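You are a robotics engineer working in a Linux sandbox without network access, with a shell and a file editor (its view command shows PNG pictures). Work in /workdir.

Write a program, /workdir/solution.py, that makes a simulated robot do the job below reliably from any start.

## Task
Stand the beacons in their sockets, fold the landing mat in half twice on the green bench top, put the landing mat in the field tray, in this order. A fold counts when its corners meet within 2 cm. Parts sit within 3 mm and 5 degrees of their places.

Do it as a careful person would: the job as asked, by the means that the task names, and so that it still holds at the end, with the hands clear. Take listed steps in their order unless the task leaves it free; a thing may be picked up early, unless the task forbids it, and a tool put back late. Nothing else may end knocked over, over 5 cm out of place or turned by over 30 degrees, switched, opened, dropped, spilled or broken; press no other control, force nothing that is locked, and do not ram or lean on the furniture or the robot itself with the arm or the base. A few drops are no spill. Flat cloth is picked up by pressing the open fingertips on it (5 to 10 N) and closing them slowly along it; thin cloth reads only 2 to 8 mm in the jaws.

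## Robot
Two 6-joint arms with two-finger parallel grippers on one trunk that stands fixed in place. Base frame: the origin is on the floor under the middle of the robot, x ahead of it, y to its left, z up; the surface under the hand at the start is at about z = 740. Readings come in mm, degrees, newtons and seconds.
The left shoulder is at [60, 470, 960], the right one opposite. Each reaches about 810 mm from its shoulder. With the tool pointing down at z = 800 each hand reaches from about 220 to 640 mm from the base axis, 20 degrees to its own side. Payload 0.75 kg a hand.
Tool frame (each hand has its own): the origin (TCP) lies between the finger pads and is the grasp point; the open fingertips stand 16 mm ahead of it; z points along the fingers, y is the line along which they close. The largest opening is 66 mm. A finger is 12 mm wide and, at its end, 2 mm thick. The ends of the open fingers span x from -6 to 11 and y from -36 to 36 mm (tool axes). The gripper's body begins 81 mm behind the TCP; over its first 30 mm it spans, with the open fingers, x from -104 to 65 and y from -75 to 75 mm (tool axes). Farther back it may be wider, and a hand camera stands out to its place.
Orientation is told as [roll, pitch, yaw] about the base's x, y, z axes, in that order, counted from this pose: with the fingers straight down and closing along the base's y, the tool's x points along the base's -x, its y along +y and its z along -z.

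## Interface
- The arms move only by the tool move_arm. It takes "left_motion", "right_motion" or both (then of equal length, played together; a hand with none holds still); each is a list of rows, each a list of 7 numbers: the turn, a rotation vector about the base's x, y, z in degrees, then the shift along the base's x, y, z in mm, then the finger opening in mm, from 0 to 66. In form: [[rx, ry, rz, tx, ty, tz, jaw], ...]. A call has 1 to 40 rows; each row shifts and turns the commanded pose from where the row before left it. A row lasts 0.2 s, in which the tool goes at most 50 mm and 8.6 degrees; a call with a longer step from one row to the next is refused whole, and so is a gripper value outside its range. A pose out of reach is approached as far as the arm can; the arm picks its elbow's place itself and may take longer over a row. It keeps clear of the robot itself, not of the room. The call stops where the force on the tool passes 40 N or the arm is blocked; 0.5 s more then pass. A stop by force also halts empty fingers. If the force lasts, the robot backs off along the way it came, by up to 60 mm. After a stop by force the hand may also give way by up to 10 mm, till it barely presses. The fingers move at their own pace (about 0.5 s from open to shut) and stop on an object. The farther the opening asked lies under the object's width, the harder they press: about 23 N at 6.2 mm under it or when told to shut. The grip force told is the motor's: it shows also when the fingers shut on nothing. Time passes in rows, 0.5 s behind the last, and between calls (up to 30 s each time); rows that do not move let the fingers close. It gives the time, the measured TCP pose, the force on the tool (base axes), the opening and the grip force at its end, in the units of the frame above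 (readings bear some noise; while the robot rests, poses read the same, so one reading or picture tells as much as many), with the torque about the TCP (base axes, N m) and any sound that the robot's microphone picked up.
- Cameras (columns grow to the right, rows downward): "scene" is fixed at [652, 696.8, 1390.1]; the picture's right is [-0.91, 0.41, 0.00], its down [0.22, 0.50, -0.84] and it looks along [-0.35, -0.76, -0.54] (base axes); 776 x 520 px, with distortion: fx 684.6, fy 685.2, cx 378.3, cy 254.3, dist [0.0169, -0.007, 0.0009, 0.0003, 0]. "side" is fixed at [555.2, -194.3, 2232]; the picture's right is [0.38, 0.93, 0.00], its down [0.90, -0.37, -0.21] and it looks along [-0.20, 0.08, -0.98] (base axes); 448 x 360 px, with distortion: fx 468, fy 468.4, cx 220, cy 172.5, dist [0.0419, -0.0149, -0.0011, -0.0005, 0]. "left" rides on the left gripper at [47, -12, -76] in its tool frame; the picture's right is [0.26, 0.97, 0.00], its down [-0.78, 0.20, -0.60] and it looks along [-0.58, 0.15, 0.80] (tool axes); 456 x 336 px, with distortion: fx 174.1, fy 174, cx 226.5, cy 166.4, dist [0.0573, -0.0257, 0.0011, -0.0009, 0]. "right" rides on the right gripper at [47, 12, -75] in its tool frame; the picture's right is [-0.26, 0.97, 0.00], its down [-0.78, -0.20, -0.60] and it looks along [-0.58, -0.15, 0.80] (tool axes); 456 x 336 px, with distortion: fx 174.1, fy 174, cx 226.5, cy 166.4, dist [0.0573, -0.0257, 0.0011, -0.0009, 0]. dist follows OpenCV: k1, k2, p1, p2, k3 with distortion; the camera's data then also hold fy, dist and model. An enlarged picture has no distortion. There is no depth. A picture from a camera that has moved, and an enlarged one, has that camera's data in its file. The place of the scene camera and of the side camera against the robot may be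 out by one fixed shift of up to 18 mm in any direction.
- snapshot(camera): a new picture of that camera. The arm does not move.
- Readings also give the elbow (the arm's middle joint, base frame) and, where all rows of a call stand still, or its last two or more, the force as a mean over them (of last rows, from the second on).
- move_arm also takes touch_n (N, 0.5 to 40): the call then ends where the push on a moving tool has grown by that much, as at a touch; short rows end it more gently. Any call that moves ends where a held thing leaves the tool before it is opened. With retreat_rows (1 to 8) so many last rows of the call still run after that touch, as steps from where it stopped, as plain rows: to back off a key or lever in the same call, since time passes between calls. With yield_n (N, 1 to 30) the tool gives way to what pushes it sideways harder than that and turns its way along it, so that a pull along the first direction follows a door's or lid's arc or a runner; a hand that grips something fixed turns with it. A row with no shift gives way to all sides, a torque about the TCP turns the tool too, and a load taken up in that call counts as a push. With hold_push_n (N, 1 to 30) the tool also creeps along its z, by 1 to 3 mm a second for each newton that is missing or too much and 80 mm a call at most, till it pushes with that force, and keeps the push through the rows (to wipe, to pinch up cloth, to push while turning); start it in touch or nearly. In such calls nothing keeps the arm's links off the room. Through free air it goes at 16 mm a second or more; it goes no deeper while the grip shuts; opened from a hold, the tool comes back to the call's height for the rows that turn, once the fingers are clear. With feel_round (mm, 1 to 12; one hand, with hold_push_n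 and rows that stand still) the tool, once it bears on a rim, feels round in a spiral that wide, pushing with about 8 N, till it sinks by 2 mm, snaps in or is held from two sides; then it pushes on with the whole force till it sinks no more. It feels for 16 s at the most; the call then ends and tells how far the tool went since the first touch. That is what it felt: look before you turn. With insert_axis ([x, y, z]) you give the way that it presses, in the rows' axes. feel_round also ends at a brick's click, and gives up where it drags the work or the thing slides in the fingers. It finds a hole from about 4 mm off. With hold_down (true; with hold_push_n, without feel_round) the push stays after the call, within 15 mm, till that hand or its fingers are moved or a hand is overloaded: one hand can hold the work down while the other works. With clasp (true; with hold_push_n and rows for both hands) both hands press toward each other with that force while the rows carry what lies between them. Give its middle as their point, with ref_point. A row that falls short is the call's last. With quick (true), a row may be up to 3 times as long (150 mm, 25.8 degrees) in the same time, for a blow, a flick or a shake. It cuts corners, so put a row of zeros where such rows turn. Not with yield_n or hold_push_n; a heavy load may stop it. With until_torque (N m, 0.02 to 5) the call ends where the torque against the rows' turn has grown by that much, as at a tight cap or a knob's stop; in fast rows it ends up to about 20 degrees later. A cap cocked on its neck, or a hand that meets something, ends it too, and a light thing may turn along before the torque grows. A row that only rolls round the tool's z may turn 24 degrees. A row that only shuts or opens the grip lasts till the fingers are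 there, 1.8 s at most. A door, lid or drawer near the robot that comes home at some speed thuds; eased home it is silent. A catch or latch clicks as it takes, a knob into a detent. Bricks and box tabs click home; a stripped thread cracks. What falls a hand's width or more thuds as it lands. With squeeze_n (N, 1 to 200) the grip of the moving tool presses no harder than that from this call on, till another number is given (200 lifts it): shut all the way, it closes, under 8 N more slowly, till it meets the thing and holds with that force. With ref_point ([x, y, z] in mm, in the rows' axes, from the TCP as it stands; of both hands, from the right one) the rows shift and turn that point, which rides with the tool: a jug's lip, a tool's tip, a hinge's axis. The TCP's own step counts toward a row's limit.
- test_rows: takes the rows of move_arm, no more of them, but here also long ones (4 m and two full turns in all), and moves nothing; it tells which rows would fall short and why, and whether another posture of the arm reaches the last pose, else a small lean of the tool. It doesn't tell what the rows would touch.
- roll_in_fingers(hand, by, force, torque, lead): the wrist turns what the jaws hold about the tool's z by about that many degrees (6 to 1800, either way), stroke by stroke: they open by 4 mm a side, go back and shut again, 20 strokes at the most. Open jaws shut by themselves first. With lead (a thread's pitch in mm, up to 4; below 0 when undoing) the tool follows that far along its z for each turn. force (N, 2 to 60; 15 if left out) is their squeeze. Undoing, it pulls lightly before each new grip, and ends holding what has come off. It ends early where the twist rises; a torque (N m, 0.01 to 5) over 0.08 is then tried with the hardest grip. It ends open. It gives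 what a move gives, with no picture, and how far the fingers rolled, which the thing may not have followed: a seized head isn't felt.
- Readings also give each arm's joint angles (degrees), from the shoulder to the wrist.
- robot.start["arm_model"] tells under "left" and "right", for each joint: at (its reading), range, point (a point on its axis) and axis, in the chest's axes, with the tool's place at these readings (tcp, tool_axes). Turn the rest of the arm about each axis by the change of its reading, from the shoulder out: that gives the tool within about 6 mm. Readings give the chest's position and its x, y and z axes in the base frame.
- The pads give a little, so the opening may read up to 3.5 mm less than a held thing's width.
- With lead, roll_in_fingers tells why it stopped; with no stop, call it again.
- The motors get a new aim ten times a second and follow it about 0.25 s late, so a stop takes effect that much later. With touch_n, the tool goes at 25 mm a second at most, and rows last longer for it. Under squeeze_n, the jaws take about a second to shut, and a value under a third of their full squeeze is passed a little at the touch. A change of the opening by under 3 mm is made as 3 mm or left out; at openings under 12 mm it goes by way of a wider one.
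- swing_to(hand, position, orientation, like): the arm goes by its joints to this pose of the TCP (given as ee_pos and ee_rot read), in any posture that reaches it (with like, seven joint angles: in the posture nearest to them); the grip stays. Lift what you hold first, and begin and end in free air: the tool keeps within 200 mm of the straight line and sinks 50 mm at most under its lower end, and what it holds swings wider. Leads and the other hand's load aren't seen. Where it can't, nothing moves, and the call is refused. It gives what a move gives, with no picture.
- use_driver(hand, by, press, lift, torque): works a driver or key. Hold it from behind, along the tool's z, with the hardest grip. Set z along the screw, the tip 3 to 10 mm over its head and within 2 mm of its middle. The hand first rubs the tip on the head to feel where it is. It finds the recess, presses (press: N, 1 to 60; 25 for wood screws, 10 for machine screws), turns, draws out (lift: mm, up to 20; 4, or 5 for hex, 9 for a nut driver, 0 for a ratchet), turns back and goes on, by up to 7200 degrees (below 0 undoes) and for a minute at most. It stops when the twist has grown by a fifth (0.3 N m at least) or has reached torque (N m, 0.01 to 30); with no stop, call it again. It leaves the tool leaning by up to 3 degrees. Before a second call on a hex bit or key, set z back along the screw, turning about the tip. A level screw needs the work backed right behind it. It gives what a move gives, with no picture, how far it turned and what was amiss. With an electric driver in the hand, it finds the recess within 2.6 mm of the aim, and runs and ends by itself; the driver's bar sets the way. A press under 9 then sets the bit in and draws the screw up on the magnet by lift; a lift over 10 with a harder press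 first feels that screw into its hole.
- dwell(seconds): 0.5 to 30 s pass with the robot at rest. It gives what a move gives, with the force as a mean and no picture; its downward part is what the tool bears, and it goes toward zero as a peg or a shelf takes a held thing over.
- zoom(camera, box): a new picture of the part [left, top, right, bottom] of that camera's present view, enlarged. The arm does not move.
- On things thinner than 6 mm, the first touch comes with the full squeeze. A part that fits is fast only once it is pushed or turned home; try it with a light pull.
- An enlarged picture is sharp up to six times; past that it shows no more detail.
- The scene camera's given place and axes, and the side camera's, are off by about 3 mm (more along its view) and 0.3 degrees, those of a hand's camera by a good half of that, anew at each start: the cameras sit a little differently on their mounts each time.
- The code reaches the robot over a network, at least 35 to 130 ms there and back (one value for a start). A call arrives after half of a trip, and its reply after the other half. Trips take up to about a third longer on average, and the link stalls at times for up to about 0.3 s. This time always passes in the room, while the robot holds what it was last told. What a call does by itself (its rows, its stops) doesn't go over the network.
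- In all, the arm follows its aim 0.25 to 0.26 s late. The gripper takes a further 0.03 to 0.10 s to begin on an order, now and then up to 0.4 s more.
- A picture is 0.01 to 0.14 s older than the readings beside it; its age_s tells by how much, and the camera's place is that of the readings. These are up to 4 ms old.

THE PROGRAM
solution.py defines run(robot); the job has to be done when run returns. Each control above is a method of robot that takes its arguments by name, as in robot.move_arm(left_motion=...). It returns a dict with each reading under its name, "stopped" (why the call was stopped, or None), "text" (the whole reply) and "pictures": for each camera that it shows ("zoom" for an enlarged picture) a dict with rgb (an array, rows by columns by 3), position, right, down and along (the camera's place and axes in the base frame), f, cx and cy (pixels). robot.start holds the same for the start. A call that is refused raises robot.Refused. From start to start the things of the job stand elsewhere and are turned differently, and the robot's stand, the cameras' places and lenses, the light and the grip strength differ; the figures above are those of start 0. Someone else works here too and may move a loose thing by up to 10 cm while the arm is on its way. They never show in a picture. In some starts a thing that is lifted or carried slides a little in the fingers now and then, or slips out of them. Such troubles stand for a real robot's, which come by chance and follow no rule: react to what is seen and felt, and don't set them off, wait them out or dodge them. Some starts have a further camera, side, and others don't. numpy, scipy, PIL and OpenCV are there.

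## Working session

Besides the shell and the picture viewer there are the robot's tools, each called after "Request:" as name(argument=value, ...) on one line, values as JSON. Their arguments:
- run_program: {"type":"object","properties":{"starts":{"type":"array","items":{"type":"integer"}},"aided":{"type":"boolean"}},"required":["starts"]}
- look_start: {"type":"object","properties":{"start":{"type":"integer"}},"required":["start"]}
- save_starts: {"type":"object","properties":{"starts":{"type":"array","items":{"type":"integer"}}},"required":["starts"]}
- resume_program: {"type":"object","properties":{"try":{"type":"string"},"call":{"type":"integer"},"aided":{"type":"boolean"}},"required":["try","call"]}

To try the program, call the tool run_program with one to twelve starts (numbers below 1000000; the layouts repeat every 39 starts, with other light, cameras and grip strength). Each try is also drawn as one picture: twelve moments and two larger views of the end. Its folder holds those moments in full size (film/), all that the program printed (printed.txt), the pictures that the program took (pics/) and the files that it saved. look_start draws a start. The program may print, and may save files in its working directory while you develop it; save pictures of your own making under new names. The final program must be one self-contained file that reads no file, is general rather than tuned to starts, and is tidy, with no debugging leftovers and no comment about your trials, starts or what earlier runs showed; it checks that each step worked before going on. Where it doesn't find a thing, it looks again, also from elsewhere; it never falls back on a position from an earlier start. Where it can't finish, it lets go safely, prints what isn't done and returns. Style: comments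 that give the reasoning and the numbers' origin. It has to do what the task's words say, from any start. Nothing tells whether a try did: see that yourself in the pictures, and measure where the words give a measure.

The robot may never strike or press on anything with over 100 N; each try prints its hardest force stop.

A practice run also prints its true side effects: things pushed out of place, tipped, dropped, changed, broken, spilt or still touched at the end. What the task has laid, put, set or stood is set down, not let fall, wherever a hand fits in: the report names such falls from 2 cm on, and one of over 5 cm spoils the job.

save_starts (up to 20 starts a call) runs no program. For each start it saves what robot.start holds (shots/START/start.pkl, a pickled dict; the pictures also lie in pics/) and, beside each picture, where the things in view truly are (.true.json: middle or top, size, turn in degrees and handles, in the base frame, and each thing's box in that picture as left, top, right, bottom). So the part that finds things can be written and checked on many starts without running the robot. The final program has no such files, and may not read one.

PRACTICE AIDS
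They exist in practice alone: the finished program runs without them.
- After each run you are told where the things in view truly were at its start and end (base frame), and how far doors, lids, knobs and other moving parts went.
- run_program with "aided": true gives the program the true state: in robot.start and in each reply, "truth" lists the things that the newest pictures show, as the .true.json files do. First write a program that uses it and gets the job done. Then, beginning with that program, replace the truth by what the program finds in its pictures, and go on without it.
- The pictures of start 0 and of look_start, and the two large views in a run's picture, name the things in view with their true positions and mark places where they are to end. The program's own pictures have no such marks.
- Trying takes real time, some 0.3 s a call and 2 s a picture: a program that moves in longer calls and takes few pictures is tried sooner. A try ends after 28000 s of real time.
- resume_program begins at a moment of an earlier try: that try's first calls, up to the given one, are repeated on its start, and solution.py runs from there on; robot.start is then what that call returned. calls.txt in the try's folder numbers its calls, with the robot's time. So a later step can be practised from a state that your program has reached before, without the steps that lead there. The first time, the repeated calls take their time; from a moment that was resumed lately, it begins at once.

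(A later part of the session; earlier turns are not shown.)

Request:
run_program(starts=[1,17,3,6,7,20,11,14,16,19,24,33], aided=true)

```text
start 1: the program ran to its end; ended at 382 s after 366 calls; force stops 0; side effects: none; picture: runs/041_start1/film.png
truly, at the start (base frame, mm): landing beacon middle [468.0, -121.0, 769.0], turned 71.0 degrees; landing beacon middle [392.0, -150.0, 769.0], turned -169.0 degrees; landing beacon middle [476.0, -273.0, 769.0], turned -33.0 degrees; landing mat middle [494.0, 86.0, 746.0], its own corners [[301.0, 219.0, 740.0], [343.0, -115.0, 753.0], [621.0, 99.0, 741.0], [659.0, 259.0, 740.0]], 81% lying open; green bench top top [548.0, -120.0, 740.0], turned -90.0 degrees; field tray top [426.0, -445.0, 744.0], turned -90.0 degrees; field tray middle [399.0, -445.0, 754.0], turned -90.0 degrees
truly, at the end (base frame, mm): landing beacon middle [276.0, -378.0, 773.0], turned 72.0 degrees; landing beacon middle [276.0, -522.0, 773.0], turned -170.0 degrees; landing beacon middle [276.0, -450.0, 773.0], turned -106.0 degrees; landing mat middle [427.0, -504.0, 753.0], its own corners [[403.0, -547.0, 765.0], [439.0, -548.0, 745.0], [365.0, -398.0, 748.0], [415.0, -547.0, 751.0]], 14% lying open; green bench top top [548.0, -120.0, 740.0], turned -90.0 degrees; field tray top [428.0, -449.0, 744.0], turned -90.0 degrees; field tray middle [401.0, -449.0, 754.0], turned -90.0 degrees
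Trying again: the beacon is no longer where it stood
Trying again: the beacon is not in the fingers

start 17: the program ran to its end; ended at 431 s after 414 calls; force stops 0; side effects: none; picture: runs/041_start17/film.png
truly, at the start (base frame, mm): landing beacon middle [424.0, -99.0, 769.0], turned 54.0 degrees; landing beacon middle [465.0, -223.0, 769.0], turned 15.0 degrees; landing beacon middle [271.0, -117.0, 769.0], turned -71.0 degrees; landing mat middle [494.0, 101.0, 746.0], its own corners [[324.0, 262.0, 740.0], [314.0, -74.0, 753.0], [621.0, 95.0, 741.0], [683.0, 245.0, 740.0]], 81% lying open; green bench top top [548.0, -120.0, 740.0], turned -90.0 degrees; field tray top [426.0, -445.0, 744.0], turned -90.0 degrees; field tray middle [399.0, -445.0, 754.0], turned -90.0 degrees
truly, at the end (base frame, mm): landing beacon middle [276.0, -373.0, 773.0], turned 60.0 degrees; landing beacon middle [275.0, -518.0, 773.0], turned 17.0 degrees; landing beacon middle [276.0, -446.0, 773.0], turned -72.0 degrees; landing mat middle [405.0, -10.0, 749.0], its own corners [[364.0, -64.0, 771.0], [353.0, -68.0, 741.0], [355.0, -72.0, 754.0], [349.0, -63.0, 756.0]], 19% lying open; green bench top top [548.0, -120.0, 740.0], turned -90.0 degrees; field tray top [429.0, -446.0, 744.0], turned -90.0 degrees; field tray middle [402.0, -446.0, 754.0], turned -90.0 degrees
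GAVE UP the mat could not be pinched

start 3: the program ran to its end; ended at 222 s after 216 calls; force stops 1, the hardest at 40 N; side effects: none; picture: runs/041_start3/film.png
truly, at the start (base frame, mm): landing beacon middle [329.0, -92.0, 770.0], turned -7.0 degrees; landing beacon middle [402.0, -257.0, 769.0], turned 87.0 degrees; landing beacon middle [287.0, -202.0, 769.0], turned 90.0 degrees; landing mat middle [461.0, 110.0, 746.0], its own corners [[249.0, 216.0, 740.0], [343.0, -113.0, 740.0], [581.0, 135.0, 741.0], [598.0, 306.0, 740.0]], 84% lying open; green bench top top [548.0, -120.0, 740.0], turned -90.0 degrees; field tray top [426.0, -445.0, 744.0], turned -90.0 degrees; field tray middle [399.0, -445.0, 754.0], turned -90.0 degrees
truly, at the end (base frame, mm): landing beacon middle [274.0, -374.0, 773.0], turned -7.0 degrees; landing beacon middle [273.0, -518.0, 773.0], turned 86.0 degrees; landing beacon middle [273.0, -446.0, 773.0], turned 90.0 degrees; landing mat middle [392.0, -3.0, 747.0], its own corners [[362.0, -85.0, 762.0], [348.0, -51.0, 741.0], [324.0, -69.0, 740.0], [426.0, 36.0, 768.0]], 21% lying open; green bench top top [548.0, -120.0, 740.0], turned -90.0 degrees; field tray top [426.0, -445.0, 744.0], turned -90.0 degrees; field tray middle [399.0, -445.0, 754.0], turned -90.0 degrees
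GAVE UP fold 2

start 6: the program ran to its end; ended at 367 s after 340 calls; force stops 0; side effects: none; picture: runs/041_start6/film.png
truly, at the start (base frame, mm): landing beacon middle [551.0, -129.0, 769.0], turned 43.0 degrees; landing beacon middle [634.0, -231.0, 769.0], turned -40.0 degrees; landing beacon middle [537.0, -257.0, 769.0], turned 158.0 degrees; landing mat middle [409.0, 155.0, 746.0], its own corners [[208.0, 274.0, 740.0], [273.0, -57.0, 751.0], [534.0, 176.0, 741.0], [562.0, 339.0, 740.0]], 82% lying open; green bench top top [548.0, -120.0, 740.0], turned -90.0 degrees; field tray top [426.0, -445.0, 744.0], turned -90.0 degrees; field tray middle [399.0, -445.0, 754.0], turned -90.0 degrees
truly, at the end (base frame, mm): landing beacon middle [272.0, -385.0, 773.0], turned 45.0 degrees; landing beacon middle [274.0, -456.0, 773.0], turned -53.0 degrees; landing beacon middle [275.0, -529.0, 773.0], turned 157.0 degrees; landing mat middle [426.0, -506.0, 754.0], its own corners [[409.0, -573.0, 744.0], [448.0, -574.0, 752.0], [373.0, -380.0, 746.0], [416.0, -562.0, 749.0]], 17% lying open; green bench top top [548.0, -120.0, 740.0], turned -90.0 degrees; field tray top [427.0, -453.0, 744.0], turned -89.0 degrees; field tray middle [400.0, -453.0, 754.0], turned -89.0 degrees

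start 7: the program ran to its end; ended at 354 s after 322 calls; force stops 5, the hardest at 63 N; side effects: none; picture: runs/041_start7/film.png
truly, at the start (base frame, mm): landing beacon middle [272.0, -239.0, 769.0], turned 27.0 degrees; landing beacon middle [366.0, -99.0, 769.0], turned -70.0 degrees; landing beacon middle [423.0, -178.0, 769.0], turned 81.0 degrees; landing mat middle [480.0, 147.0, 746.0], its own corners [[300.0, 297.0, 740.0], [312.0, -40.0, 753.0], [608.0, 149.0, 741.0], [660.0, 304.0, 740.0]], 81% lying open; green bench top top [548.0, -120.0, 740.0], turned -90.0 degrees; field tray top [426.0, -445.0, 744.0], turned -90.0 degrees; field tray middle [399.0, -445.0, 754.0], turned -90.0 degrees
truly, at the end (base frame, mm): landing beacon middle [276.0, -516.0, 773.0], turned 24.0 degrees; landing beacon middle [275.0, -372.0, 773.0], turned -71.0 degrees; landing beacon middle [275.0, -444.0, 773.0], turned 80.0 degrees; landing mat middle [432.0, -521.0, 753.0], its own corners [[446.0, -564.0, 752.0], [439.0, -557.0, 744.0], [441.0, -556.0, 744.0], [436.0, -554.0, 759.0]], 13% lying open; green bench top top [548.0, -120.0, 740.0], turned -90.0 degrees; field tray top [428.0, -445.0, 744.0], turned -90.0 degrees; field tray middle [401.0, -445.0, 754.0], turned -90.0 degrees

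start 20: the program ran to its end; ended at 348 s after 332 calls; force stops 0; side effects: none; picture: runs/041_start20/film.png
truly, at the start (base frame, mm): landing beacon middle [581.0, -246.0, 769.0], turned 111.0 degrees; landing beacon middle [480.0, -294.0, 769.0], turned 92.0 degrees; landing beacon middle [421.0, -218.0, 769.0], turned 106.0 degrees; landing mat middle [477.0, 102.0, 746.0], its own corners [[311.0, 267.0, 740.0], [294.0, -69.0, 752.0], [604.0, 93.0, 741.0], [670.0, 243.0, 740.0]], 82% lying open; green bench top top [548.0, -170.0, 740.0], turned -90.0 degrees; field tray top [426.0, -495.0, 744.0], turned -90.0 degrees; field tray middle [399.0, -495.0, 754.0], turned -90.0 degrees
truly, at the end (base frame, mm): landing beacon middle [277.0, -419.0, 773.0], turned 112.0 degrees; landing beacon middle [276.0, -563.0, 773.0], turned 93.0 degrees; landing beacon middle [276.0, -491.0, 773.0], turned 104.0 degrees; landing mat middle [437.0, -559.0, 753.0], its own corners [[436.0, -615.0, 769.0], [434.0, -599.0, 752.0], [443.0, -597.0, 749.0], [441.0, -606.0, 764.0]], 14% lying open; green bench top top [548.0, -170.0, 740.0], turned -90.0 degrees; field tray top [429.0, -493.0, 744.0], turned -90.0 degrees; field tray middle [402.0, -493.0, 754.0], turned -90.0 degrees
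Trying again: the beacon is no longer where it stood

start 11: the program ran to its end; ended at 321 s after 311 calls; force stops 0; side effects: none; picture: runs/041_start11/film.png
truly, at the start (base frame, mm): landing beacon middle [335.0, -239.0, 769.0], turned 69.0 degrees; landing beacon middle [434.0, -226.0, 769.0], turned 67.0 degrees; landing beacon middle [502.0, -154.0, 769.0], turned 67.0 degrees; landing mat middle [448.0, 129.0, 746.0], its own corners [[281.0, 293.0, 740.0], [266.0, -44.0, 751.0], [574.0, 120.0, 741.0], [640.0, 271.0, 740.0]], 82% lying open; green bench top top [548.0, -120.0, 740.0], turned -90.0 degrees; field tray top [426.0, -445.0, 744.0], turned -90.0 degrees; field tray middle [399.0, -445.0, 754.0], turned -90.0 degrees
truly, at the end (base frame, mm): landing beacon middle [274.0, -517.0, 773.0], turned 70.0 degrees; landing beacon middle [274.0, -445.0, 773.0], turned 68.0 degrees; landing beacon middle [273.0, -372.0, 773.0], turned 68.0 degrees; landing mat middle [427.0, -503.0, 758.0], its own corners [[402.0, -565.0, 749.0], [427.0, -554.0, 744.0], [354.0, -399.0, 749.0], [396.0, -537.0, 764.0]], 16% lying open; green bench top top [548.0, -120.0, 740.0], turned -90.0 degrees; field tray top [426.0, -445.0, 744.0], turned -90.0 degrees; field tray middle [399.0, -445.0, 754.0], turned -90.0 degrees

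start 14: the program ran to its end; ended at 223 s after 227 calls; force stops 0; side effects: none; picture: runs/041_start14/film.png
truly, at the start (base frame, mm): landing beacon middle [407.0, -307.0, 769.0], turned -122.0 degrees; landing beacon middle [339.0, -234.0, 769.0], turned -28.0 degrees; landing beacon middle [316.0, -157.0, 769.0], turned 126.0 degrees; landing mat middle [469.0, 65.0, 746.0], its own corners [[307.0, 235.0, 740.0], [281.0, -102.0, 751.0], [596.0, 51.0, 741.0], [665.0, 204.0, 740.0]], 82% lying open; green bench top top [548.0, -170.0, 740.0], turned -90.0 degrees; field tray top [426.0, -495.0, 744.0], turned -90.0 degrees; field tray middle [399.0, -495.0, 754.0], turned -90.0 degrees
truly, at the end (base frame, mm): landing beacon middle [274.0, -568.0, 773.0], turned -139.0 degrees; landing beacon middle [275.0, -495.0, 773.0], turned -14.0 degrees; landing beacon middle [275.0, -424.0, 773.0], turned 126.0 degrees; landing mat middle [412.0, -23.0, 746.0], its own corners [[345.0, -104.0, 757.0], [336.0, -64.0, 741.0], [335.0, -86.0, 740.0], [460.0, 24.0, 744.0]], 21% lying open; green bench top top [548.0, -170.0, 740.0], turned -90.0 degrees; field tray top [427.0, -495.0, 744.0], turned -90.0 degrees; field tray middle [400.0, -495.0, 754.0], turned -90.0 degrees
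Trying again: the beacon is no longer where it stood
GAVE UP fold 2

start 16: the program ran to its end; ended at 357 s after 352 calls; force stops 0; side effects: none; picture: runs/041_start16/film.png
truly, at the start (base frame, mm): landing beacon middle [328.0, -244.0, 769.0], turned -168.0 degrees; landing beacon middle [367.0, -95.0, 769.0], turned 20.0 degrees; landing beacon middle [492.0, -114.0, 769.0], turned 45.0 degrees; landing mat middle [456.0, 183.0, 746.0], its own corners [[251.0, 296.0, 740.0], [327.0, -33.0, 752.0], [581.0, 209.0, 741.0], [603.0, 371.0, 740.0]], 82% lying open; green bench top top [548.0, -120.0, 740.0], turned -90.0 degrees; field tray top [426.0, -445.0, 744.0], turned -90.0 degrees; field tray middle [399.0, -445.0, 754.0], turned -90.0 degrees
truly, at the end (base frame, mm): landing beacon middle [280.0, -531.0, 773.0], turned -164.0 degrees; landing beacon middle [278.0, -459.0, 773.0], turned 16.0 degrees; landing beacon middle [275.0, -387.0, 773.0], turned 48.0 degrees; landing mat middle [442.0, -455.0, 753.0], its own corners [[419.0, -576.0, 757.0], [401.0, -337.0, 767.0], [380.0, -355.0, 761.0], [418.0, -568.0, 754.0]], 22% lying open; green bench top top [548.0, -120.0, 740.0], turned -90.0 degrees; field tray top [431.0, -454.0, 744.0], turned -88.0 degrees; field tray middle [404.0, -455.0, 754.0], turned -88.0 degrees

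start 19: the program ran to its end; ended at 226 s after 214 calls; force stops 0; side effects: none; picture: runs/041_start19/film.png
truly, at the start (base frame, mm): landing beacon middle [316.0, -177.0, 769.0], turned -125.0 degrees; landing beacon middle [485.0, -252.0, 769.0], turned 173.0 degrees; landing beacon middle [488.0, -166.0, 769.0], turned -165.0 degrees; landing mat middle [478.0, 93.0, 746.0], its own corners [[282.0, 221.0, 740.0], [333.0, -113.0, 753.0], [604.0, 109.0, 741.0], [638.0, 269.0, 740.0]], 81% lying open; green bench top top [548.0, -120.0, 740.0], turned -90.0 degrees; field tray top [426.0, -445.0, 744.0], turned -90.0 degrees; field tray middle [399.0, -445.0, 754.0], turned -90.0 degrees
truly, at the end (base frame, mm): landing beacon middle [273.0, -518.0, 773.0], turned -124.0 degrees; landing beacon middle [274.0, -445.0, 773.0], turned 157.0 degrees; landing beacon middle [274.0, -373.0, 773.0], turned -165.0 degrees; landing mat middle [380.0, -57.0, 748.0], its own corners [[313.0, -144.0, 759.0], [309.0, -83.0, 741.0], [301.0, -108.0, 740.0], [430.0, -39.0, 755.0]], 21% lying open; green bench top top [548.0, -120.0, 740.0], turned -90.0 degrees; field tray top [426.0, -445.0, 744.0], turned -90.0 degrees; field tray middle [399.0, -445.0, 754.0], turned -90.0 degrees
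GAVE UP fold 2

start 24: the program ran to its end; ended at 232 s after 214 calls; force stops 0; side effects: none; picture: runs/041_start24/film.png
truly, at the start (base frame, mm): landing beacon middle [364.0, -251.0, 769.0], turned 166.0 degrees; landing beacon middle [421.0, -139.0, 769.0], turned 14.0 degrees; landing beacon middle [504.0, -220.0, 769.0], turned 31.0 degrees; landing mat middle [472.0, 88.0, 746.0], its own corners [[341.0, 282.0, 740.0], [258.0, -44.0, 752.0], [594.0, 55.0, 741.0], [688.0, 189.0, 740.0]], 81% lying open; green bench top top [548.0, -120.0, 740.0], turned -90.0 degrees; field tray top [426.0, -445.0, 744.0], turned -90.0 degrees; field tray middle [399.0, -445.0, 754.0], turned -90.0 degrees
truly, at the end (base frame, mm): landing beacon middle [274.0, -516.0, 773.0], turned 166.0 degrees; landing beacon middle [274.0, -371.0, 773.0], turned 15.0 degrees; landing beacon middle [274.0, -443.0, 773.0], turned 33.0 degrees; landing mat middle [382.0, -25.0, 747.0], its own corners [[314.0, -108.0, 740.0], [308.0, -66.0, 741.0], [308.0, -87.0, 740.0], [457.0, -16.0, 758.0]], 18% lying open; green bench top top [548.0, -120.0, 740.0], turned -90.0 degrees; field tray top [426.0, -444.0, 744.0], turned -90.0 degrees; field tray middle [399.0, -444.0, 754.0], turned -90.0 degrees
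GAVE UP fold 2

start 33: the program ran to its end; ended at 358 s after 336 calls; force stops 0; side effects: none; picture: runs/041_start33/film.png
truly, at the start (base frame, mm): landing beacon middle [564.0, -150.0, 769.0], turned -107.0 degrees; landing beacon middle [364.0, -136.0, 769.0], turned 24.0 degrees; landing beacon middle [494.0, -253.0, 769.0], turned 145.0 degrees; landing mat middle [409.0, 142.0, 746.0], its own corners [[268.0, 329.0, 740.0], [203.0, -2.0, 751.0], [533.0, 114.0, 741.0], [620.0, 254.0, 740.0]], 81% lying open; green bench top top [548.0, -120.0, 740.0], turned -90.0 degrees; field tray top [426.0, -445.0, 744.0], turned -90.0 degrees; field tray middle [399.0, -445.0, 754.0], turned -90.0 degrees
truly, at the end (base frame, mm): landing beacon middle [273.0, -371.0, 773.0], turned -105.0 degrees; landing beacon middle [273.0, -443.0, 773.0], turned 24.0 degrees; landing beacon middle [273.0, -515.0, 773.0], turned 145.0 degrees; landing mat middle [431.0, -458.0, 753.0], its own corners [[447.0, -566.0, 752.0], [371.0, -391.0, 744.0], [342.0, -358.0, 744.0], [428.0, -566.0, 763.0]], 25% lying open; green bench top top [548.0, -120.0, 740.0], turned -90.0 degrees; field tray top [426.0, -444.0, 744.0], turned -90.0 degrees; field tray middle [399.0, -444.0, 754.0], turned -90.0 degrees
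```

```bash
cd /workdir; for s in 1 17 3 6 7 20 11 14 16 19 24 33; do echo "== $s"; grep -hE "^(VAR|HALF|FOLD1|F2 holds|  DOWN|  SHUT|AIM2|  rel B|  uv true|G[0-9]=|S[0-9]=|IN=|GAVE)" runs/041_start$s/log.txt | sed -e 's/, /,/g' -e 's/ tips \[\[[0-9,-]*\],\[[0-9,-]*\]\] far/ far/' | grep -v "^AIM2 F" | awk '!/^AIM2/ || !a++' | cut -c1-150; done
```

```text
== 1
VAR raise=20 inset2=14.0 roll=0 partial=True grip=[1 1] high=58
HALF [[567,112,115],[557,-239,112],[340,-223,2],[375,127,0]] far 351 open 0.58
FOLD1 err [-14,-8,3] [-1,2,0] open 0.37
F2 holds [[478,112],[372,119]] [0,-34] gap 28 spare [39,-25] stand 17
  DOWN [[-1,55,0],[-33,-285,0],[-31,-288,0],[13,61,0]] tips [367,70,0] spread 353
  SHUT 3.6 [[-7,20,0],[-42,-258,0],[-36,-265,0],[6,29,0]] tips [368,69,0] spread 298
AIM2 True [327,-19] true [[-3,6],[-4,3]]
  rel B [[9,24,23],[-2,2,0],[-4,0,3],[23,41,21]] tips [8,9,43]
G0= [[4,8,2],[-10,-15,0],[-8,-17,0],[13,24,12]] at [330,-2] spread 48 flat 46 open 0.14
  uv true [[-25,-6,2],[-1,6,0],[1,4,0],[-42,-13,12]] tips [[12,-9],[-1,8],[-5,10]] shift [-5,-9]
  DOWN [1.0,0.01] 46 outer [-23,0] [[-22,17,0],[-22,-2,0],[-22,-4,0],[0,35,4]] tips [346,-10,0] spread 45
  SHUT 22.5 [[-12,18,2],[-11,-3,0],[-11,-5,0],[-11,33,5]] tips [349,-9,1] spread 38
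G1= [[0,10,2],[-7,-15,0],[2,-16,0],[5,20,10]] at [328,-6] spread 38 flat 37 open 0.14
  uv true [[-18,1,2],[7,6,0],[7,-4,0],[-29,-3,10]] tips [[22,-3],[20,-1],[6,8]] shift [0,-3]
  DOWN [0.16,0.99] 46 outer [-4,-23] [[-9,15,1],[-14,-8,0],[-4,-8,0],[-1,27,1]] tips [336,-9,0] spread 37
  SHUT 18.6 [[-18,19,5],[-14,-22,1],[-5,-10,0],[-4,13,1]] tips [336,-4,0] spread 41
G2= [[-7,18,1],[-2,-22,0],[5,-11,0],[3,14,6]] at [322,-13] spread 40 flat 40 open 0.13
  uv true [[-27,16,1],[12,8,0],[1,2,0],[-24,5,6]] tips [[7,10],[6,11],[-22,21]] shift [-22,0]
  DOWN [[-24,18,0],[-17,-22,0],[-13,-13,0],[-14,14,5]] tips [341,-9,0] spread 41
  SHUT 6.0 [[-8,18,32],[-2,-10,4],[-6,-8,3],[-9,11,10]] tips [342,-6,0] spread 40
S0= [[-3,14,51],[7,-11,21],[-3,-13,2],[-1,10,29]] at [334,-6] spread 56 flat 28 open 0.11
S1= [[10,-32,87],[33,-33,53],[-51,93,3],[9,-28,63]] at [402,-209] spread 162 flat 151 open 0.12
S2= [[3,-36,39],[31,-38,8],[-41,105,10],[6,-30,19]] at [405,-508] spread 161 flat 161 open 0.13
IN= [[-3,-37,25],[33,-38,5],[-40,112,8],[9,-37,11]] at [402,-514] spread 167 flat 167 open 0.14
== 17
VAR raise=20 inset2=14.0 roll=36 partial=True grip=[1 1] high=130
HALF [[561,117,118],[561,-242,111],[359,-203,0],[316,81,0]] far 286 open 0.62
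FOLD1 err [34,23,5] [-1,6,-15] open 0.41
F2 holds [[453,102],[329,80]] [-4,-18] gap 25 spare [39,20] stand 18
  DOWN [[17,43,8],[0,-290,4],[-2,-294,20],[-15,22,0]] tips [334,66,0] spread 338
  SHUT 1.8 [[16,50,8],[2,-273,5],[2,-277,21],[-9,10,0]] tips [335,66,0] spread 327
AIM2 True [329,-63] true [[14,2],[20,-5]]
  rel B [[27,17,33],[17,-5,1],[19,-9,12],[13,8,13]] tips [13,2,10]
G0= [[9,3,31],[-2,-1,1],[0,-5,14],[-6,4,16]] at [350,-62] spread 32 flat 15 open 0.19
  uv true [[-2,-30,31],[2,-19,1],[6,-21,14],[-3,-15,16]] tips [[23,-48],[-3,0],[-10,4]] shift [-10,-30]
  DOWN [-0.41,0.91] 58 outer [12,-26] [[4,187,31],[-7,183,1],[-5,179,14],[-11,188,16]] tips [355,-246,0] spread 32
  SHUT 12.5 [[3,190,31],[-8,186,1],[-6,182,14],[-12,191,16]] tips [356,-250,-43] spread 32
G1= [[9,3,31],[-2,-1,1],[0,-5,14],[-6,4,16]] at [350,-62] spread 32 flat 15 open 0.19
  uv true [[-16,11,31],[-12,22,1],[-8,20,14],[-16,26,16]] tips [[9,-7],[-17,41],[-31,47]] shift [-30,-7]
  DOWN [1.0,0.01] 64 outer [-32,0] [[86,420,31],[75,416,1],[76,412,14],[71,421,16]] tips [273,-479,0] spread 32
  SHUT 12.3 [[84,420,31],[73,416,1],[75,412,14],[69,421,16]] tips [275,-479,-19] spread 32
G2= [[9,3,31],[-2,-1,1],[0,-5,14],[-6,4,16]] at [350,-62] spread 32 flat 15 open 0.19
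  uv true [[14,-7,31],[18,4,1],[22,2,14],[13,8,16]] tips [[38,-24],[13,23],[0,29]] shift [0,-24]
  DOWN [[97,443,31],[86,439,1],[88,435,14],[82,444,16]] tips [262,-502,0] spread 32
  SHUT 0.0 [[97,443,31],[86,439,1],[88,435,14],[82,444,16]] tips [262,-503,-27] spread 32
  DOWN [[94,444,31],[83,440,1],[85,436,14],[79,445,16]] tips [265,-504,0] spread 32
  SHUT 0.0 [[95,445,31],[84,441,1],[86,437,14],[80,446,16]] tips [264,-505,-26] spread 32
  DOWN [[93,446,31],[82,442,1],[84,438,14],[78,447,16]] tips [266,-506,0] spread 32
  SHUT 0.0 [[93,448,31],[82,444,1],[84,440,14],[78,449,16]] tips [266,-507,-29] spread 32
GAVE UP the mat could not be pinched
== 3
VAR raise=20 inset2=32.0 roll=0 partial=False grip=[1 1] high=130
HALF [[564,112,115],[556,-239,112],[306,-247,2],[306,92,5]] far 338 open 0.71
FOLD1 err [6,3,0] [14,0,1] open 0.43
F2 holds [[464,83],[357,83]] [-4,-26] gap 21 spare [19,7] stand 14
  DOWN [[-37,40,0],[-72,-300,1],[-88,-300,0],[-41,39,0]] tips [372,53,0] spread 344
  SHUT 1.8 [[-6,26,1],[-75,-271,1],[-93,-272,1],[-16,36,0]] tips [374,52,0] spread 317
AIM2 True [321,-72] true [[22,12],[0,-6]]
  rel B [[17,23,4],[25,9,1],[0,-7,0],[106,88,30]] tips [36,-3,11]
G0= [[-3,-43,22],[-17,-9,1],[-41,-27,0],[61,78,28]] at [362,-48] spread 149 flat 147 open 0.21
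  uv true [[15,-40,22],[-17,-22,1],[3,0,0],[-112,-91,28]] tips [[31,-10],[28,-5],[9,4]] shift [0,-10]
GAVE UP fold 2
== 6
VAR raise=0 inset2=14.0 roll=36 partial=False grip=[1 1] high=58
HALF [[563,110,123],[559,-244,117],[315,-245,0],[340,82,18]] far 328 open 0.65
FOLD1 err [8,5,9] [14,-4,0] open 0.41
F2 holds [[466,80],[356,80]] [-4,-26] gap 24 spare [15,12] stand 14
  DOWN [[-9,30,9],[-41,-307,0],[-56,-303,0],[-13,24,0]] tips [359,60,0] spread 339
  SHUT 1.9 [[-29,4,10],[-40,-286,1],[-55,-286,0],[-14,1,1]] tips [361,59,0] spread 291
AIM2 True [323,-72] true [[16,-5],[-1,-5]]
  rel B [[-10,1,19],[19,-6,0],[1,-4,0],[5,3,14]] tips [18,1,10]
G0= [[-13,-12,9],[18,4,0],[-1,4,0],[-3,5,9]] at [328,-79] spread 35 flat 34 open 0.18
  uv true [[19,5,9],[1,-24,0],[2,-5,0],[2,-3,9]] tips [[26,-5],[18,5],[18,5]] shift [0,-5]
  DOWN [0.15,0.99] 46 outer [-3,-23] [[-14,-18,0],[14,-4,1],[-4,-5,0],[-6,-2,3]] tips [331,-70,0] spread 31
  SHUT 2.2 [[-11,-1,1],[10,-23,0],[-3,-5,0],[-7,-2,15]] tips [332,-67,0] spread 31
G1= [[-11,8,5],[15,-10,0],[0,7,0],[-4,-6,16]] at [325,-86] spread 32 flat 32 open 0.17
  uv true [[-13,12,5],[3,-16,0],[-13,1,0],[0,4,16]] tips [[0,-6],[-11,6],[-68,27]] shift [-30,-6]
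  DOWN [0.63,-0.78] 64 outer [-20,25] [[-1,59,5],[25,41,0],[10,58,0],[6,45,16]] tips [315,-137,0] spread 32
  SHUT 0.0 [[-2,60,5],[23,42,0],[9,59,0],[5,46,16]] tips [316,-138,0] spread 32
G2= [[-11,8,5],[15,-10,0],[0,7,0],[-4,-6,16]] at [325,-86] spread 32 flat 32 open 0.17
  uv true [[39,-3,5],[55,-30,0],[39,-14,0],[52,-11,16]] tips [[51,-17],[50,-16],[40,-6]] shift [0,-17]
  DOWN [[-34,-7,7],[-8,-26,0],[-23,-8,0],[-24,-16,6]] tips [349,-70,0] spread 33
  SHUT 2.9 [[-15,12,5],[-1,-23,4],[-9,7,1],[-9,4,6]] tips [352,-68,1] spread 38
S0= [[-6,13,23],[10,-22,22],[-4,3,4],[1,5,24]] at [341,-70] spread 38 flat 38 open 0.15
S1= [[1,-34,55],[35,-50,54],[-47,119,4],[10,-36,56]] at [396,-212] spread 194 flat 188 open 0.16
S2= [[-2,-39,18],[32,-56,18],[-37,136,7],[6,-41,19]] at [405,-514] spread 205 flat 204 open 0.16
IN= [[-3,-51,4],[36,-52,12],[-38,142,6],[4,-40,9]] at [402,-522] spread 208 flat 208 open 0.17
== 7
VAR raise=0 inset2=14.0 roll=0 partial=True grip=[1 1] high=58
HALF [[562,112,115],[556,-237,111],[382,-253,0],[368,62,13]] far 316 open 0.58
FOLD1 err [12,1,-6] [7,8,1] open 0.36
F2 holds [[457,80],[378,63]] [-8,-34] gap 14 spare [10,33] stand 26
  DOWN [[5,19,2],[-22,-307,1],[-29,-316,0],[-6,16,8]] tips [378,48,0] spread 337
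  SHUT 2.2 [[6,0,5],[-32,-277,1],[-38,-288,0],[-1,1,0]] tips [382,47,0] spread 291
AIM2 True [337,-36] true [[-9,10],[-14,0]]
  rel B [[22,1,15],[-9,7,1],[-15,-1,0],[14,7,10]] tips [17,1,11]
G0= [[23,-7,7],[-12,4,1],[-17,-4,0],[6,8,9]] at [340,-32] spread 41 flat 40 open 0.17
  uv true [[3,-26,7],[-8,9,1],[0,14,0],[-12,-9,9]] tips [[18,9],[17,11],[15,13]] shift [0,0]
  DOWN [0.56,0.83] 46 outer [-13,-19] [[22,-8,5],[-14,3,1],[-18,-4,0],[5,8,6]] tips [343,-28,0] spread 40
  SHUT 22.0 [[8,-38,17],[-17,-2,1],[-17,-4,0],[-2,-2,4]] tips [344,-26,0] spread 47
G1= [[10,-29,3],[-9,11,1],[-8,9,0],[7,10,7]] at [330,-46] spread 43 flat 43 open 0.17
  uv true [[31,-8,3],[-8,11,1],[-6,10,0],[-7,-5,7]] tips [[29,-9],[29,-9],[-18,22]] shift [-18,-9]
  DOWN [0.03,1.0] 64 outer [-1,-32] [[0,-35,4],[-18,3,1],[-18,1,0],[-2,3,6]] tips [340,-37,0] spread 43
  SHUT 25.5 [[2,-16,7],[-18,-15,0],[-20,-14,0],[0,-5,10]] tips [343,-33,0] spread 23
G2= [[9,-8,6],[-7,0,2],[-9,2,1],[7,7,13]] at [334,-48] spread 22 flat 21 open 0.16
  uv true [[15,-2,6],[7,14,2],[5,17,1],[0,1,13]] tips [[19,-8],[2,27],[0,29]] shift [0,-8]
  DOWN [[9,-32,6],[-7,-25,1],[-11,-23,1],[6,-14,11]] tips [335,-23,0] spread 22
  SHUT 2.3 [[-5,-25,6],[-2,-13,5],[-2,-12,4],[4,-12,17]] tips [339,-18,1] spread 19
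S0= [[-4,-10,23],[0,3,20],[-1,3,20],[6,4,34]] at [338,-36] spread 20 flat 17 open 0.14
S1= [[6,-9,59],[-2,0,58],[-6,0,58],[1,9,71]] at [442,-256] spread 22 flat 19 open 0.12
S2= [[7,-8,25],[-1,0,19],[-5,1,18],[0,8,32]] at [437,-556] spread 19 flat 17 open 0.13
IN= [[5,-6,12],[-1,1,4],[1,2,4],[-4,4,19]] at [437,-560] spread 16 flat 14 open 0.13
== 20
VAR raise=0 inset2=32.0 roll=36 partial=True grip=[1 1] high=130
HALF [[564,111,117],[551,-235,112],[383,-242,0],[331,70,12]] far 315 open 0.54
FOLD1 err [14,4,-11] [-10,13,9] open 0.36
F2 holds [[483,79],[376,80]] [4,-34] gap 22 spare [23,20] stand 24
  DOWN [[-9,28,2],[4,-300,7],[12,-312,0],[-27,20,11]] tips [372,60,0] spread 340
  SHUT 2.2 [[-12,1,0],[-8,-268,6],[-8,-283,0],[-24,2,1]] tips [376,59,0] spread 286
AIM2 True [346,-36] true [[25,14],[15,1]]
  rel B [[23,17,14],[29,11,3],[18,-1,0],[13,19,15]] tips [35,3,11]
G0= [[3,1,23],[8,5,3],[-2,-7,0],[-10,1,24]] at [366,-30] spread 28 flat 18 open 0.17
  uv true [[-6,-24,23],[-10,-29,3],[2,-19,0],[-6,-11,24]] tips [[0,-8],[-1,-6],[-2,-5]] shift [-2,-8]
  DOWN [0.92,0.4] 46 outer [-21,-9] [[-3,-2,15],[1,-6,4],[-9,-14,0],[-18,-9,13]] tips [378,-20,0] spread 21
  SHUT 22.9 [[-9,-4,14],[-9,-10,4],[-4,-13,0],[-10,-9,16]] tips [380,-19,0] spread 18
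G1= [[-2,4,16],[1,2,3],[4,-3,0],[-3,-4,16]] at [364,-37] spread 19 flat 10 open 0.17
  uv true [[-5,-16,16],[-3,-19,3],[2,-23,0],[3,-16,16]] tips [[17,-28],[13,-21],[-7,-5]] shift [-7,-28]
  DOWN [0.06,1.0] 46 outer [-1,-23] [[-13,-4,19],[-10,-6,3],[-6,-11,0],[-13,-13,19]] tips [376,-27,0] spread 21
  SHUT 16.6 [[-10,-12,29],[-9,-1,10],[-5,-9,2],[-11,-10,25]] tips [377,-22,0] spread 28
G2= [[-3,2,25],[-1,6,10],[8,1,0],[-5,-8,18]] at [361,-41] spread 27 flat 15 open 0.16
  uv true [[-1,15,25],[-5,13,10],[0,4,0],[8,17,18]] tips [[12,6],[0,23],[-6,27]] shift [-6,0]
  DOWN [[-12,-19,26],[-9,-15,11],[-2,-20,0],[-15,-25,19]] tips [373,-17,0] spread 28
  SHUT 2.6 [[-1,-5,26],[1,-4,10],[7,-10,0],[1,-7,22]] tips [375,-13,1] spread 28
S0= [[-2,2,44],[-1,3,27],[5,-4,19],[-1,-1,40]] at [375,-21] spread 26 flat 9 open 0.13
S1= [[1,-2,117],[-4,0,100],[4,2,90],[0,-1,112]] at [441,-285] spread 27 flat 8 open 0.09
S2= [[-1,-2,42],[-4,1,25],[5,3,16],[-1,-2,37]] at [439,-587] spread 27 flat 9 open 0.13
IN= [[-3,-11,29],[-4,5,12],[5,7,9],[2,-2,24]] at [441,-611] spread 28 flat 19 open 0.14
== 11
VAR raise=20 inset2=14.0 roll=0 partial=False grip=[1 0] high=130
HALF [[560,113,123],[558,-239,117],[327,-234,0],[307,97,16]] far 332 open 0.72
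FOLD1 err [1,-9,9] [14,-3,0] open 0.43
F2 holds [[441,106],[327,102]] [0,-22] gap 15 spare [61,4] stand 7
  DOWN [[-10,14,13],[-21,-320,0],[-37,-317,0],[-15,23,4]] tips [330,84,0] spread 343
  SHUT 1.9 [[-5,-1,17],[-35,-291,3],[-48,-291,0],[-11,-1,10]] tips [331,85,1] spread 294
AIM2 True [283,-80] true [[8,7],[-2,9]]
  rel B [[10,3,48],[22,-7,1],[10,-2,0],[8,2,41]] tips [18,2,35]
G0= [[-5,-13,0],[16,2,0],[-1,6,0],[-9,4,9]] at [285,-82] spread 27 flat 25 open 0.21
  uv true [[19,-9,0],[4,-28,0],[0,-11,0],[3,-3,9]] tips [[14,-8],[11,-5],[-6,2]] shift [-6,-8]
  DOWN [0.11,0.99] 46 outer [-2,-23] [[-1,-30,0],[19,-20,1],[0,-16,0],[-6,-14,11]] tips [284,-59,0] spread 28
  SHUT 2.1 [[4,-9,0],[19,-15,1],[2,-6,0],[-2,-1,22]] tips [285,-57,0] spread 33
G1= [[-7,-1,2],[14,-6,0],[-1,6,0],[-6,1,28]] at [287,-76] spread 36 flat 22 open 0.2
  uv true [[-11,-1,2],[-6,-22,0],[-19,-6,0],[-14,-1,28]] tips [[1,-34],[-17,10],[-19,12]] shift [-19,-30]
  DOWN [1.0,0.03] 62 outer [-31,-1] [[-21,-10,3],[0,-13,0],[-16,-1,0],[-19,-3,29]] tips [302,-68,0] spread 36
  SHUT 2.5 [[0,-12,5],[2,-12,4],[0,2,1],[1,25,25]] tips [308,-65,1] spread 43
G2= [[-3,-12,3],[2,-12,4],[2,2,3],[0,22,32]] at [295,-69] spread 46 flat 35 open 0.17
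  uv true [[13,-6,3],[13,-11,4],[-2,-11,3],[-22,-9,32]] tips [[27,-18],[19,-8],[-73,32]] shift [-30,-18]
  DOWN [[-18,-11,5],[-13,-11,5],[-13,5,3],[-13,31,24]] tips [310,-68,0] spread 46
  SHUT 2.5 [[-27,3,20],[-5,-10,4],[-18,-4,3],[-25,7,22]] tips [309,-65,1] spread 32
S0= [[-6,8,37],[14,-10,8],[-3,-11,5],[-5,12,37]] at [288,-73] spread 41 flat 29 open 0.14
S1= [[20,-29,105],[45,-28,80],[-84,78,2],[18,-20,104]] at [387,-230] spread 185 flat 167 open 0.14
S2= [[4,-40,27],[32,-42,5],[-43,112,6],[7,-29,30]] at [395,-515] spread 172 flat 172 open 0.15
IN= [[7,-51,9],[32,-40,4],[-40,115,9],[1,-23,24]] at [393,-514] spread 173 flat 173 open 0.16
== 14
VAR raise=20 inset2=14.0 roll=36 partial=False grip=[1 0] high=58
HALF [[558,112,118],[554,-234,110],[316,-252,8],[317,76,7]] far 327 open 0.66
FOLD1 err [15,12,-4] [13,6,1] open 0.43
F2 holds [[471,68],[345,67]] [0,-18] gap 20 spare [15,20] stand 21
  DOWN [[2,28,0],[-45,-306,1],[-60,-315,0],[-14,15,0]] tips [349,63,0] spread 349
  SHUT 1.9 [[0,5,0],[-40,-286,1],[-56,-298,0],[-7,-1,0]] tips [350,60,0] spread 308
AIM2 True [324,-89] true [[2,19],[-2,-5]]
  rel B [[25,23,68],[2,16,1],[-4,-3,0],[133,91,9]] tips [23,21,61]
G0= [[-24,-47,17],[-33,-7,1],[-34,-29,0],[91,82,4]] at [364,-59] spread 173 flat 173 open 0.21
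  uv true [[14,-16,17],[-25,-3,1],[-3,-4,0],[-126,-117,4]] tips [[33,-42],[23,-21],[-8,-4]] shift [-8,-30]
GAVE UP fold 2
== 16
VAR raise=20 inset2=32.0 roll=0 partial=True grip=[1 0] high=58
HALF [[558,111,119],[558,-234,113],[384,-187,0],[340,81,2]] far 271 open 0.56
FOLD1 err [10,6,12] [-26,2,3] open 0.37
F2 holds [[492,76],[379,86]] [0,-34] gap 35 spare [5,3] stand 24
  DOWN [[-26,32,12],[-25,-255,3],[0,-257,0],[-34,24,3]] tips [383,63,0] spread 290
  SHUT 1.9 [[-26,15,5],[-28,-224,7],[-5,-233,0],[-29,14,11]] tips [387,62,0] spread 249
  rel B [[6,13,20],[27,59,9],[35,58,0],[6,13,19]] tips [35,0,12]
G0= [[-18,-36,0],[13,31,7],[19,28,0],[-14,-23,10]] at [371,-2] spread 73 flat 73 open 0.18
  uv true [[-8,2,0],[-76,-24,7],[-74,-30,0],[-21,-1,10]] tips [[7,-15],[-2,-3],[-6,0]] shift [-6,-15]
  DOWN [1.0,0.04] 46 outer [-23,-1] [[-28,0,0],[1,65,7],[7,63,0],[-23,18,1]] tips [384,-36,0] spread 72
  SHUT 22.4 [[-18,0,0],[-5,64,7],[2,63,0],[-16,19,4]] tips [388,-35,0] spread 66
G1= [[-14,-37,0],[10,29,5],[16,31,0],[-12,-22,7]] at [373,-3] spread 75 flat 75 open 0.18
  uv true [[-1,4,0],[-68,-15,5],[-71,-21,0],[-16,3,7]] tips [[16,-10],[13,-7],[-3,2]] shift [-3,-10]
  DOWN [0.17,0.99] 46 outer [-4,-23] [[-18,-5,0],[5,58,5],[11,60,0],[-16,9,6]] tips [378,-33,0] spread 71
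  SHUT 23.0 [[-13,1,7],[3,51,4],[9,55,0],[-17,-2,6]] tips [379,-29,0] spread 63
G2= [[-13,-30,4],[9,27,5],[16,31,0],[-12,-27,6]] at [372,-5] spread 67 flat 67 open 0.18
  uv true [[-10,14,4],[-68,-2,5],[-73,-9,0],[-13,13,6]] tips [[8,1],[6,4],[-13,13]] shift [-13,0]
  DOWN [[-26,-8,3],[-6,52,4],[0,54,0],[-25,-3,6]] tips [386,-27,0] spread 67
  SHUT 2.2 [[-26,-7,19],[-7,25,2],[1,20,0],[-21,-3,11]] tips [386,-23,0] spread 43
S0= [[-10,-12,39],[3,13,3],[13,9,0],[-5,-9,31]] at [371,-15] spread 50 flat 31 open 0.15
S1= [[17,-105,75],[-18,102,8],[-18,102,17],[18,-99,69]] at [390,-167] spread 220 flat 209 open 0.2
S2= [[12,-112,32],[-3,119,30],[-22,99,22],[13,-106,26]] at [399,-463] spread 232 flat 232 open 0.21
IN= [[14,-118,17],[-3,123,27],[-24,104,21],[13,-110,14]] at [400,-465] spread 241 flat 241 open 0.22
== 19
VAR raise=0 inset2=14.0 roll=36 partial=True grip=[1 0] high=130
HALF [[561,112,120],[559,-238,111],[293,-248,0],[296,88,4]] far 336 open 0.74
FOLD1 err [-11,3,1] [11,4,2] open 0.45
F2 holds [[435,93],[307,96]] [-4,-14] gap 22 spare [46,9] stand 9
  DOWN [[-15,18,3],[-11,-325,2],[-23,-330,0],[-5,13,0]] tips [311,82,0] spread 348
  SHUT 1.8 [[-10,4,0],[-19,-288,2],[-27,-307,0],[2,20,0]] tips [315,81,0] spread 329
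AIM2 True [297,-94] true [[11,23],[1,-9]]
  rel B [[16,28,70],[12,20,1],[3,-5,0],[134,49,18]] tips [19,28,67]
G0= [[-25,-51,19],[-29,11,1],[-37,-15,0],[92,55,15]] at [335,-88] spread 157 flat 157 open 0.21
  uv true [[41,-15,19],[-20,-11,1],[5,-3,0],[-65,-131,15]] tips [[42,-7],[40,-5],[38,-4]] shift [0,-7]
GAVE UP fold 2
== 24
VAR raise=0 inset2=14.0 roll=0 partial=False grip=[1 0] high=130
HALF [[561,116,121],[553,-235,110],[310,-252,1],[309,79,9]] far 331 open 0.71
FOLD1 err [14,4,13] [8,6,0] open 0.41
F2 holds [[420,91],[310,71]] [-16,-14] gap 23 spare [24,34] stand 12
  DOWN [[7,21,13],[3,-310,1],[-6,-316,2],[-5,18,1]] tips [315,64,0] spread 337
  SHUT 1.8 [[10,1,17],[-11,-278,1],[-19,-289,1],[3,28,1]] tips [319,65,0] spread 318
AIM2 True [307,-84] true [[-3,19],[0,-6]]
  rel B [[29,4,26],[0,17,2],[1,-3,0],[154,60,22]] tips [18,3,11]
G0= [[-33,-39,0],[-39,3,1],[-39,-18,0],[110,53,18]] at [347,-72] spread 171 flat 170 open 0.18
  uv true [[24,-6,0],[-18,-3,1],[3,-2,0],[-56,-156,18]] tips [[21,-9],[21,-9],[20,-9]] shift [0,-9]
GAVE UP fold 2
== 33
VAR raise=0 inset2=32.0 roll=36 partial=False grip=[1 0] high=58
HALF [[561,112,114],[546,-222,100],[320,-247,0],[338,62,24]] far 310 open 0.62
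FOLD1 err [9,13,-9] [10,11,3] open 0.4
F2 holds [[469,78],[364,78]] [-4,-30] gap 26 spare [12,17] stand 16
  DOWN [[-28,18,6],[-50,-302,3],[-62,-311,0],[-37,5,15]] tips [377,65,0] spread 331
  SHUT 1.9 [[-17,31,1],[-52,-276,2],[-65,-288,0],[-19,19,0]] tips [383,62,1] spread 322
AIM2 True [330,-52] true [[11,5],[-3,-7]]
  rel B [[-6,31,16],[11,6,1],[-3,-6,0],[15,22,16]] tips [38,2,11]
G0= [[-8,7,33],[7,4,1],[-6,-9,0],[7,-2,30]] at [333,-51] spread 37 flat 18 open 0.18
  uv true [[-8,5,33],[-5,-10,1],[8,3,0],[1,-10,30]] tips [[23,10],[22,11],[22,11]] shift [0,0]
  DOWN [0.46,0.89] 46 outer [-11,-20] [[-7,13,30],[9,6,0],[-5,-7,0],[6,4,28]] tips [333,-50,0] spread 36
  SHUT 1.7 [[11,-38,41],[3,-7,0],[-3,-6,0],[-2,-2,25]] tips [335,-46,1] spread 54
G1= [[10,-25,39],[0,7,1],[-7,8,0],[-4,11,27]] at [336,-66] spread 53 flat 38 open 0.18
  uv true [[21,-25,39],[-9,-13,1],[-10,-6,0],[-13,-9,27]] tips [[30,-17],[26,-11],[-4,4]] shift [-4,-17]
  DOWN [0.09,1.0] 53 outer [-2,-26] [[7,-16,40],[-5,11,0],[-13,11,0],[-9,16,26]] tips [343,-67,0] spread 52
  SHUT 1.9 [[-7,0,46],[-6,-5,1],[-13,-4,0],[-5,-2,28]] tips [344,-61,1] spread 47
G2= [[-2,-31,14],[6,18,1],[-3,16,0],[-1,-3,16]] at [333,-90] spread 52 flat 50 open 0.17
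  uv true [[37,6,14],[-13,-1,1],[-10,8,0],[9,6,16]] tips [[34,7],[34,8],[21,14]] shift [0,0]
  DOWN [[-13,-36,9],[-7,10,1],[-16,9,0],[-14,-5,20]] tips [346,-82,0] spread 47
  SHUT 2.4 [[-1,-22,15],[-6,-1,0],[-17,-4,1],[-10,-3,25]] tips [347,-78,0] spread 28
S0= [[9,-11,33],[3,3,6],[-10,-1,3],[-2,9,45]] at [338,-91] spread 44 flat 22 open 0.16
S1= [[57,-77,65],[-34,61,4],[-62,83,4],[40,-67,78]] at [392,-190] spread 208 flat 199 open 0.19
S2= [[45,-96,27],[-23,72,4],[-52,105,4],[30,-82,41]] at [398,-469] spread 225 flat 224 open 0.24
IN= [[50,-96,12],[-26,79,4],[-55,112,4],[31,-96,23]] at [401,-476] spread 234 flat 234 open 0.25
```

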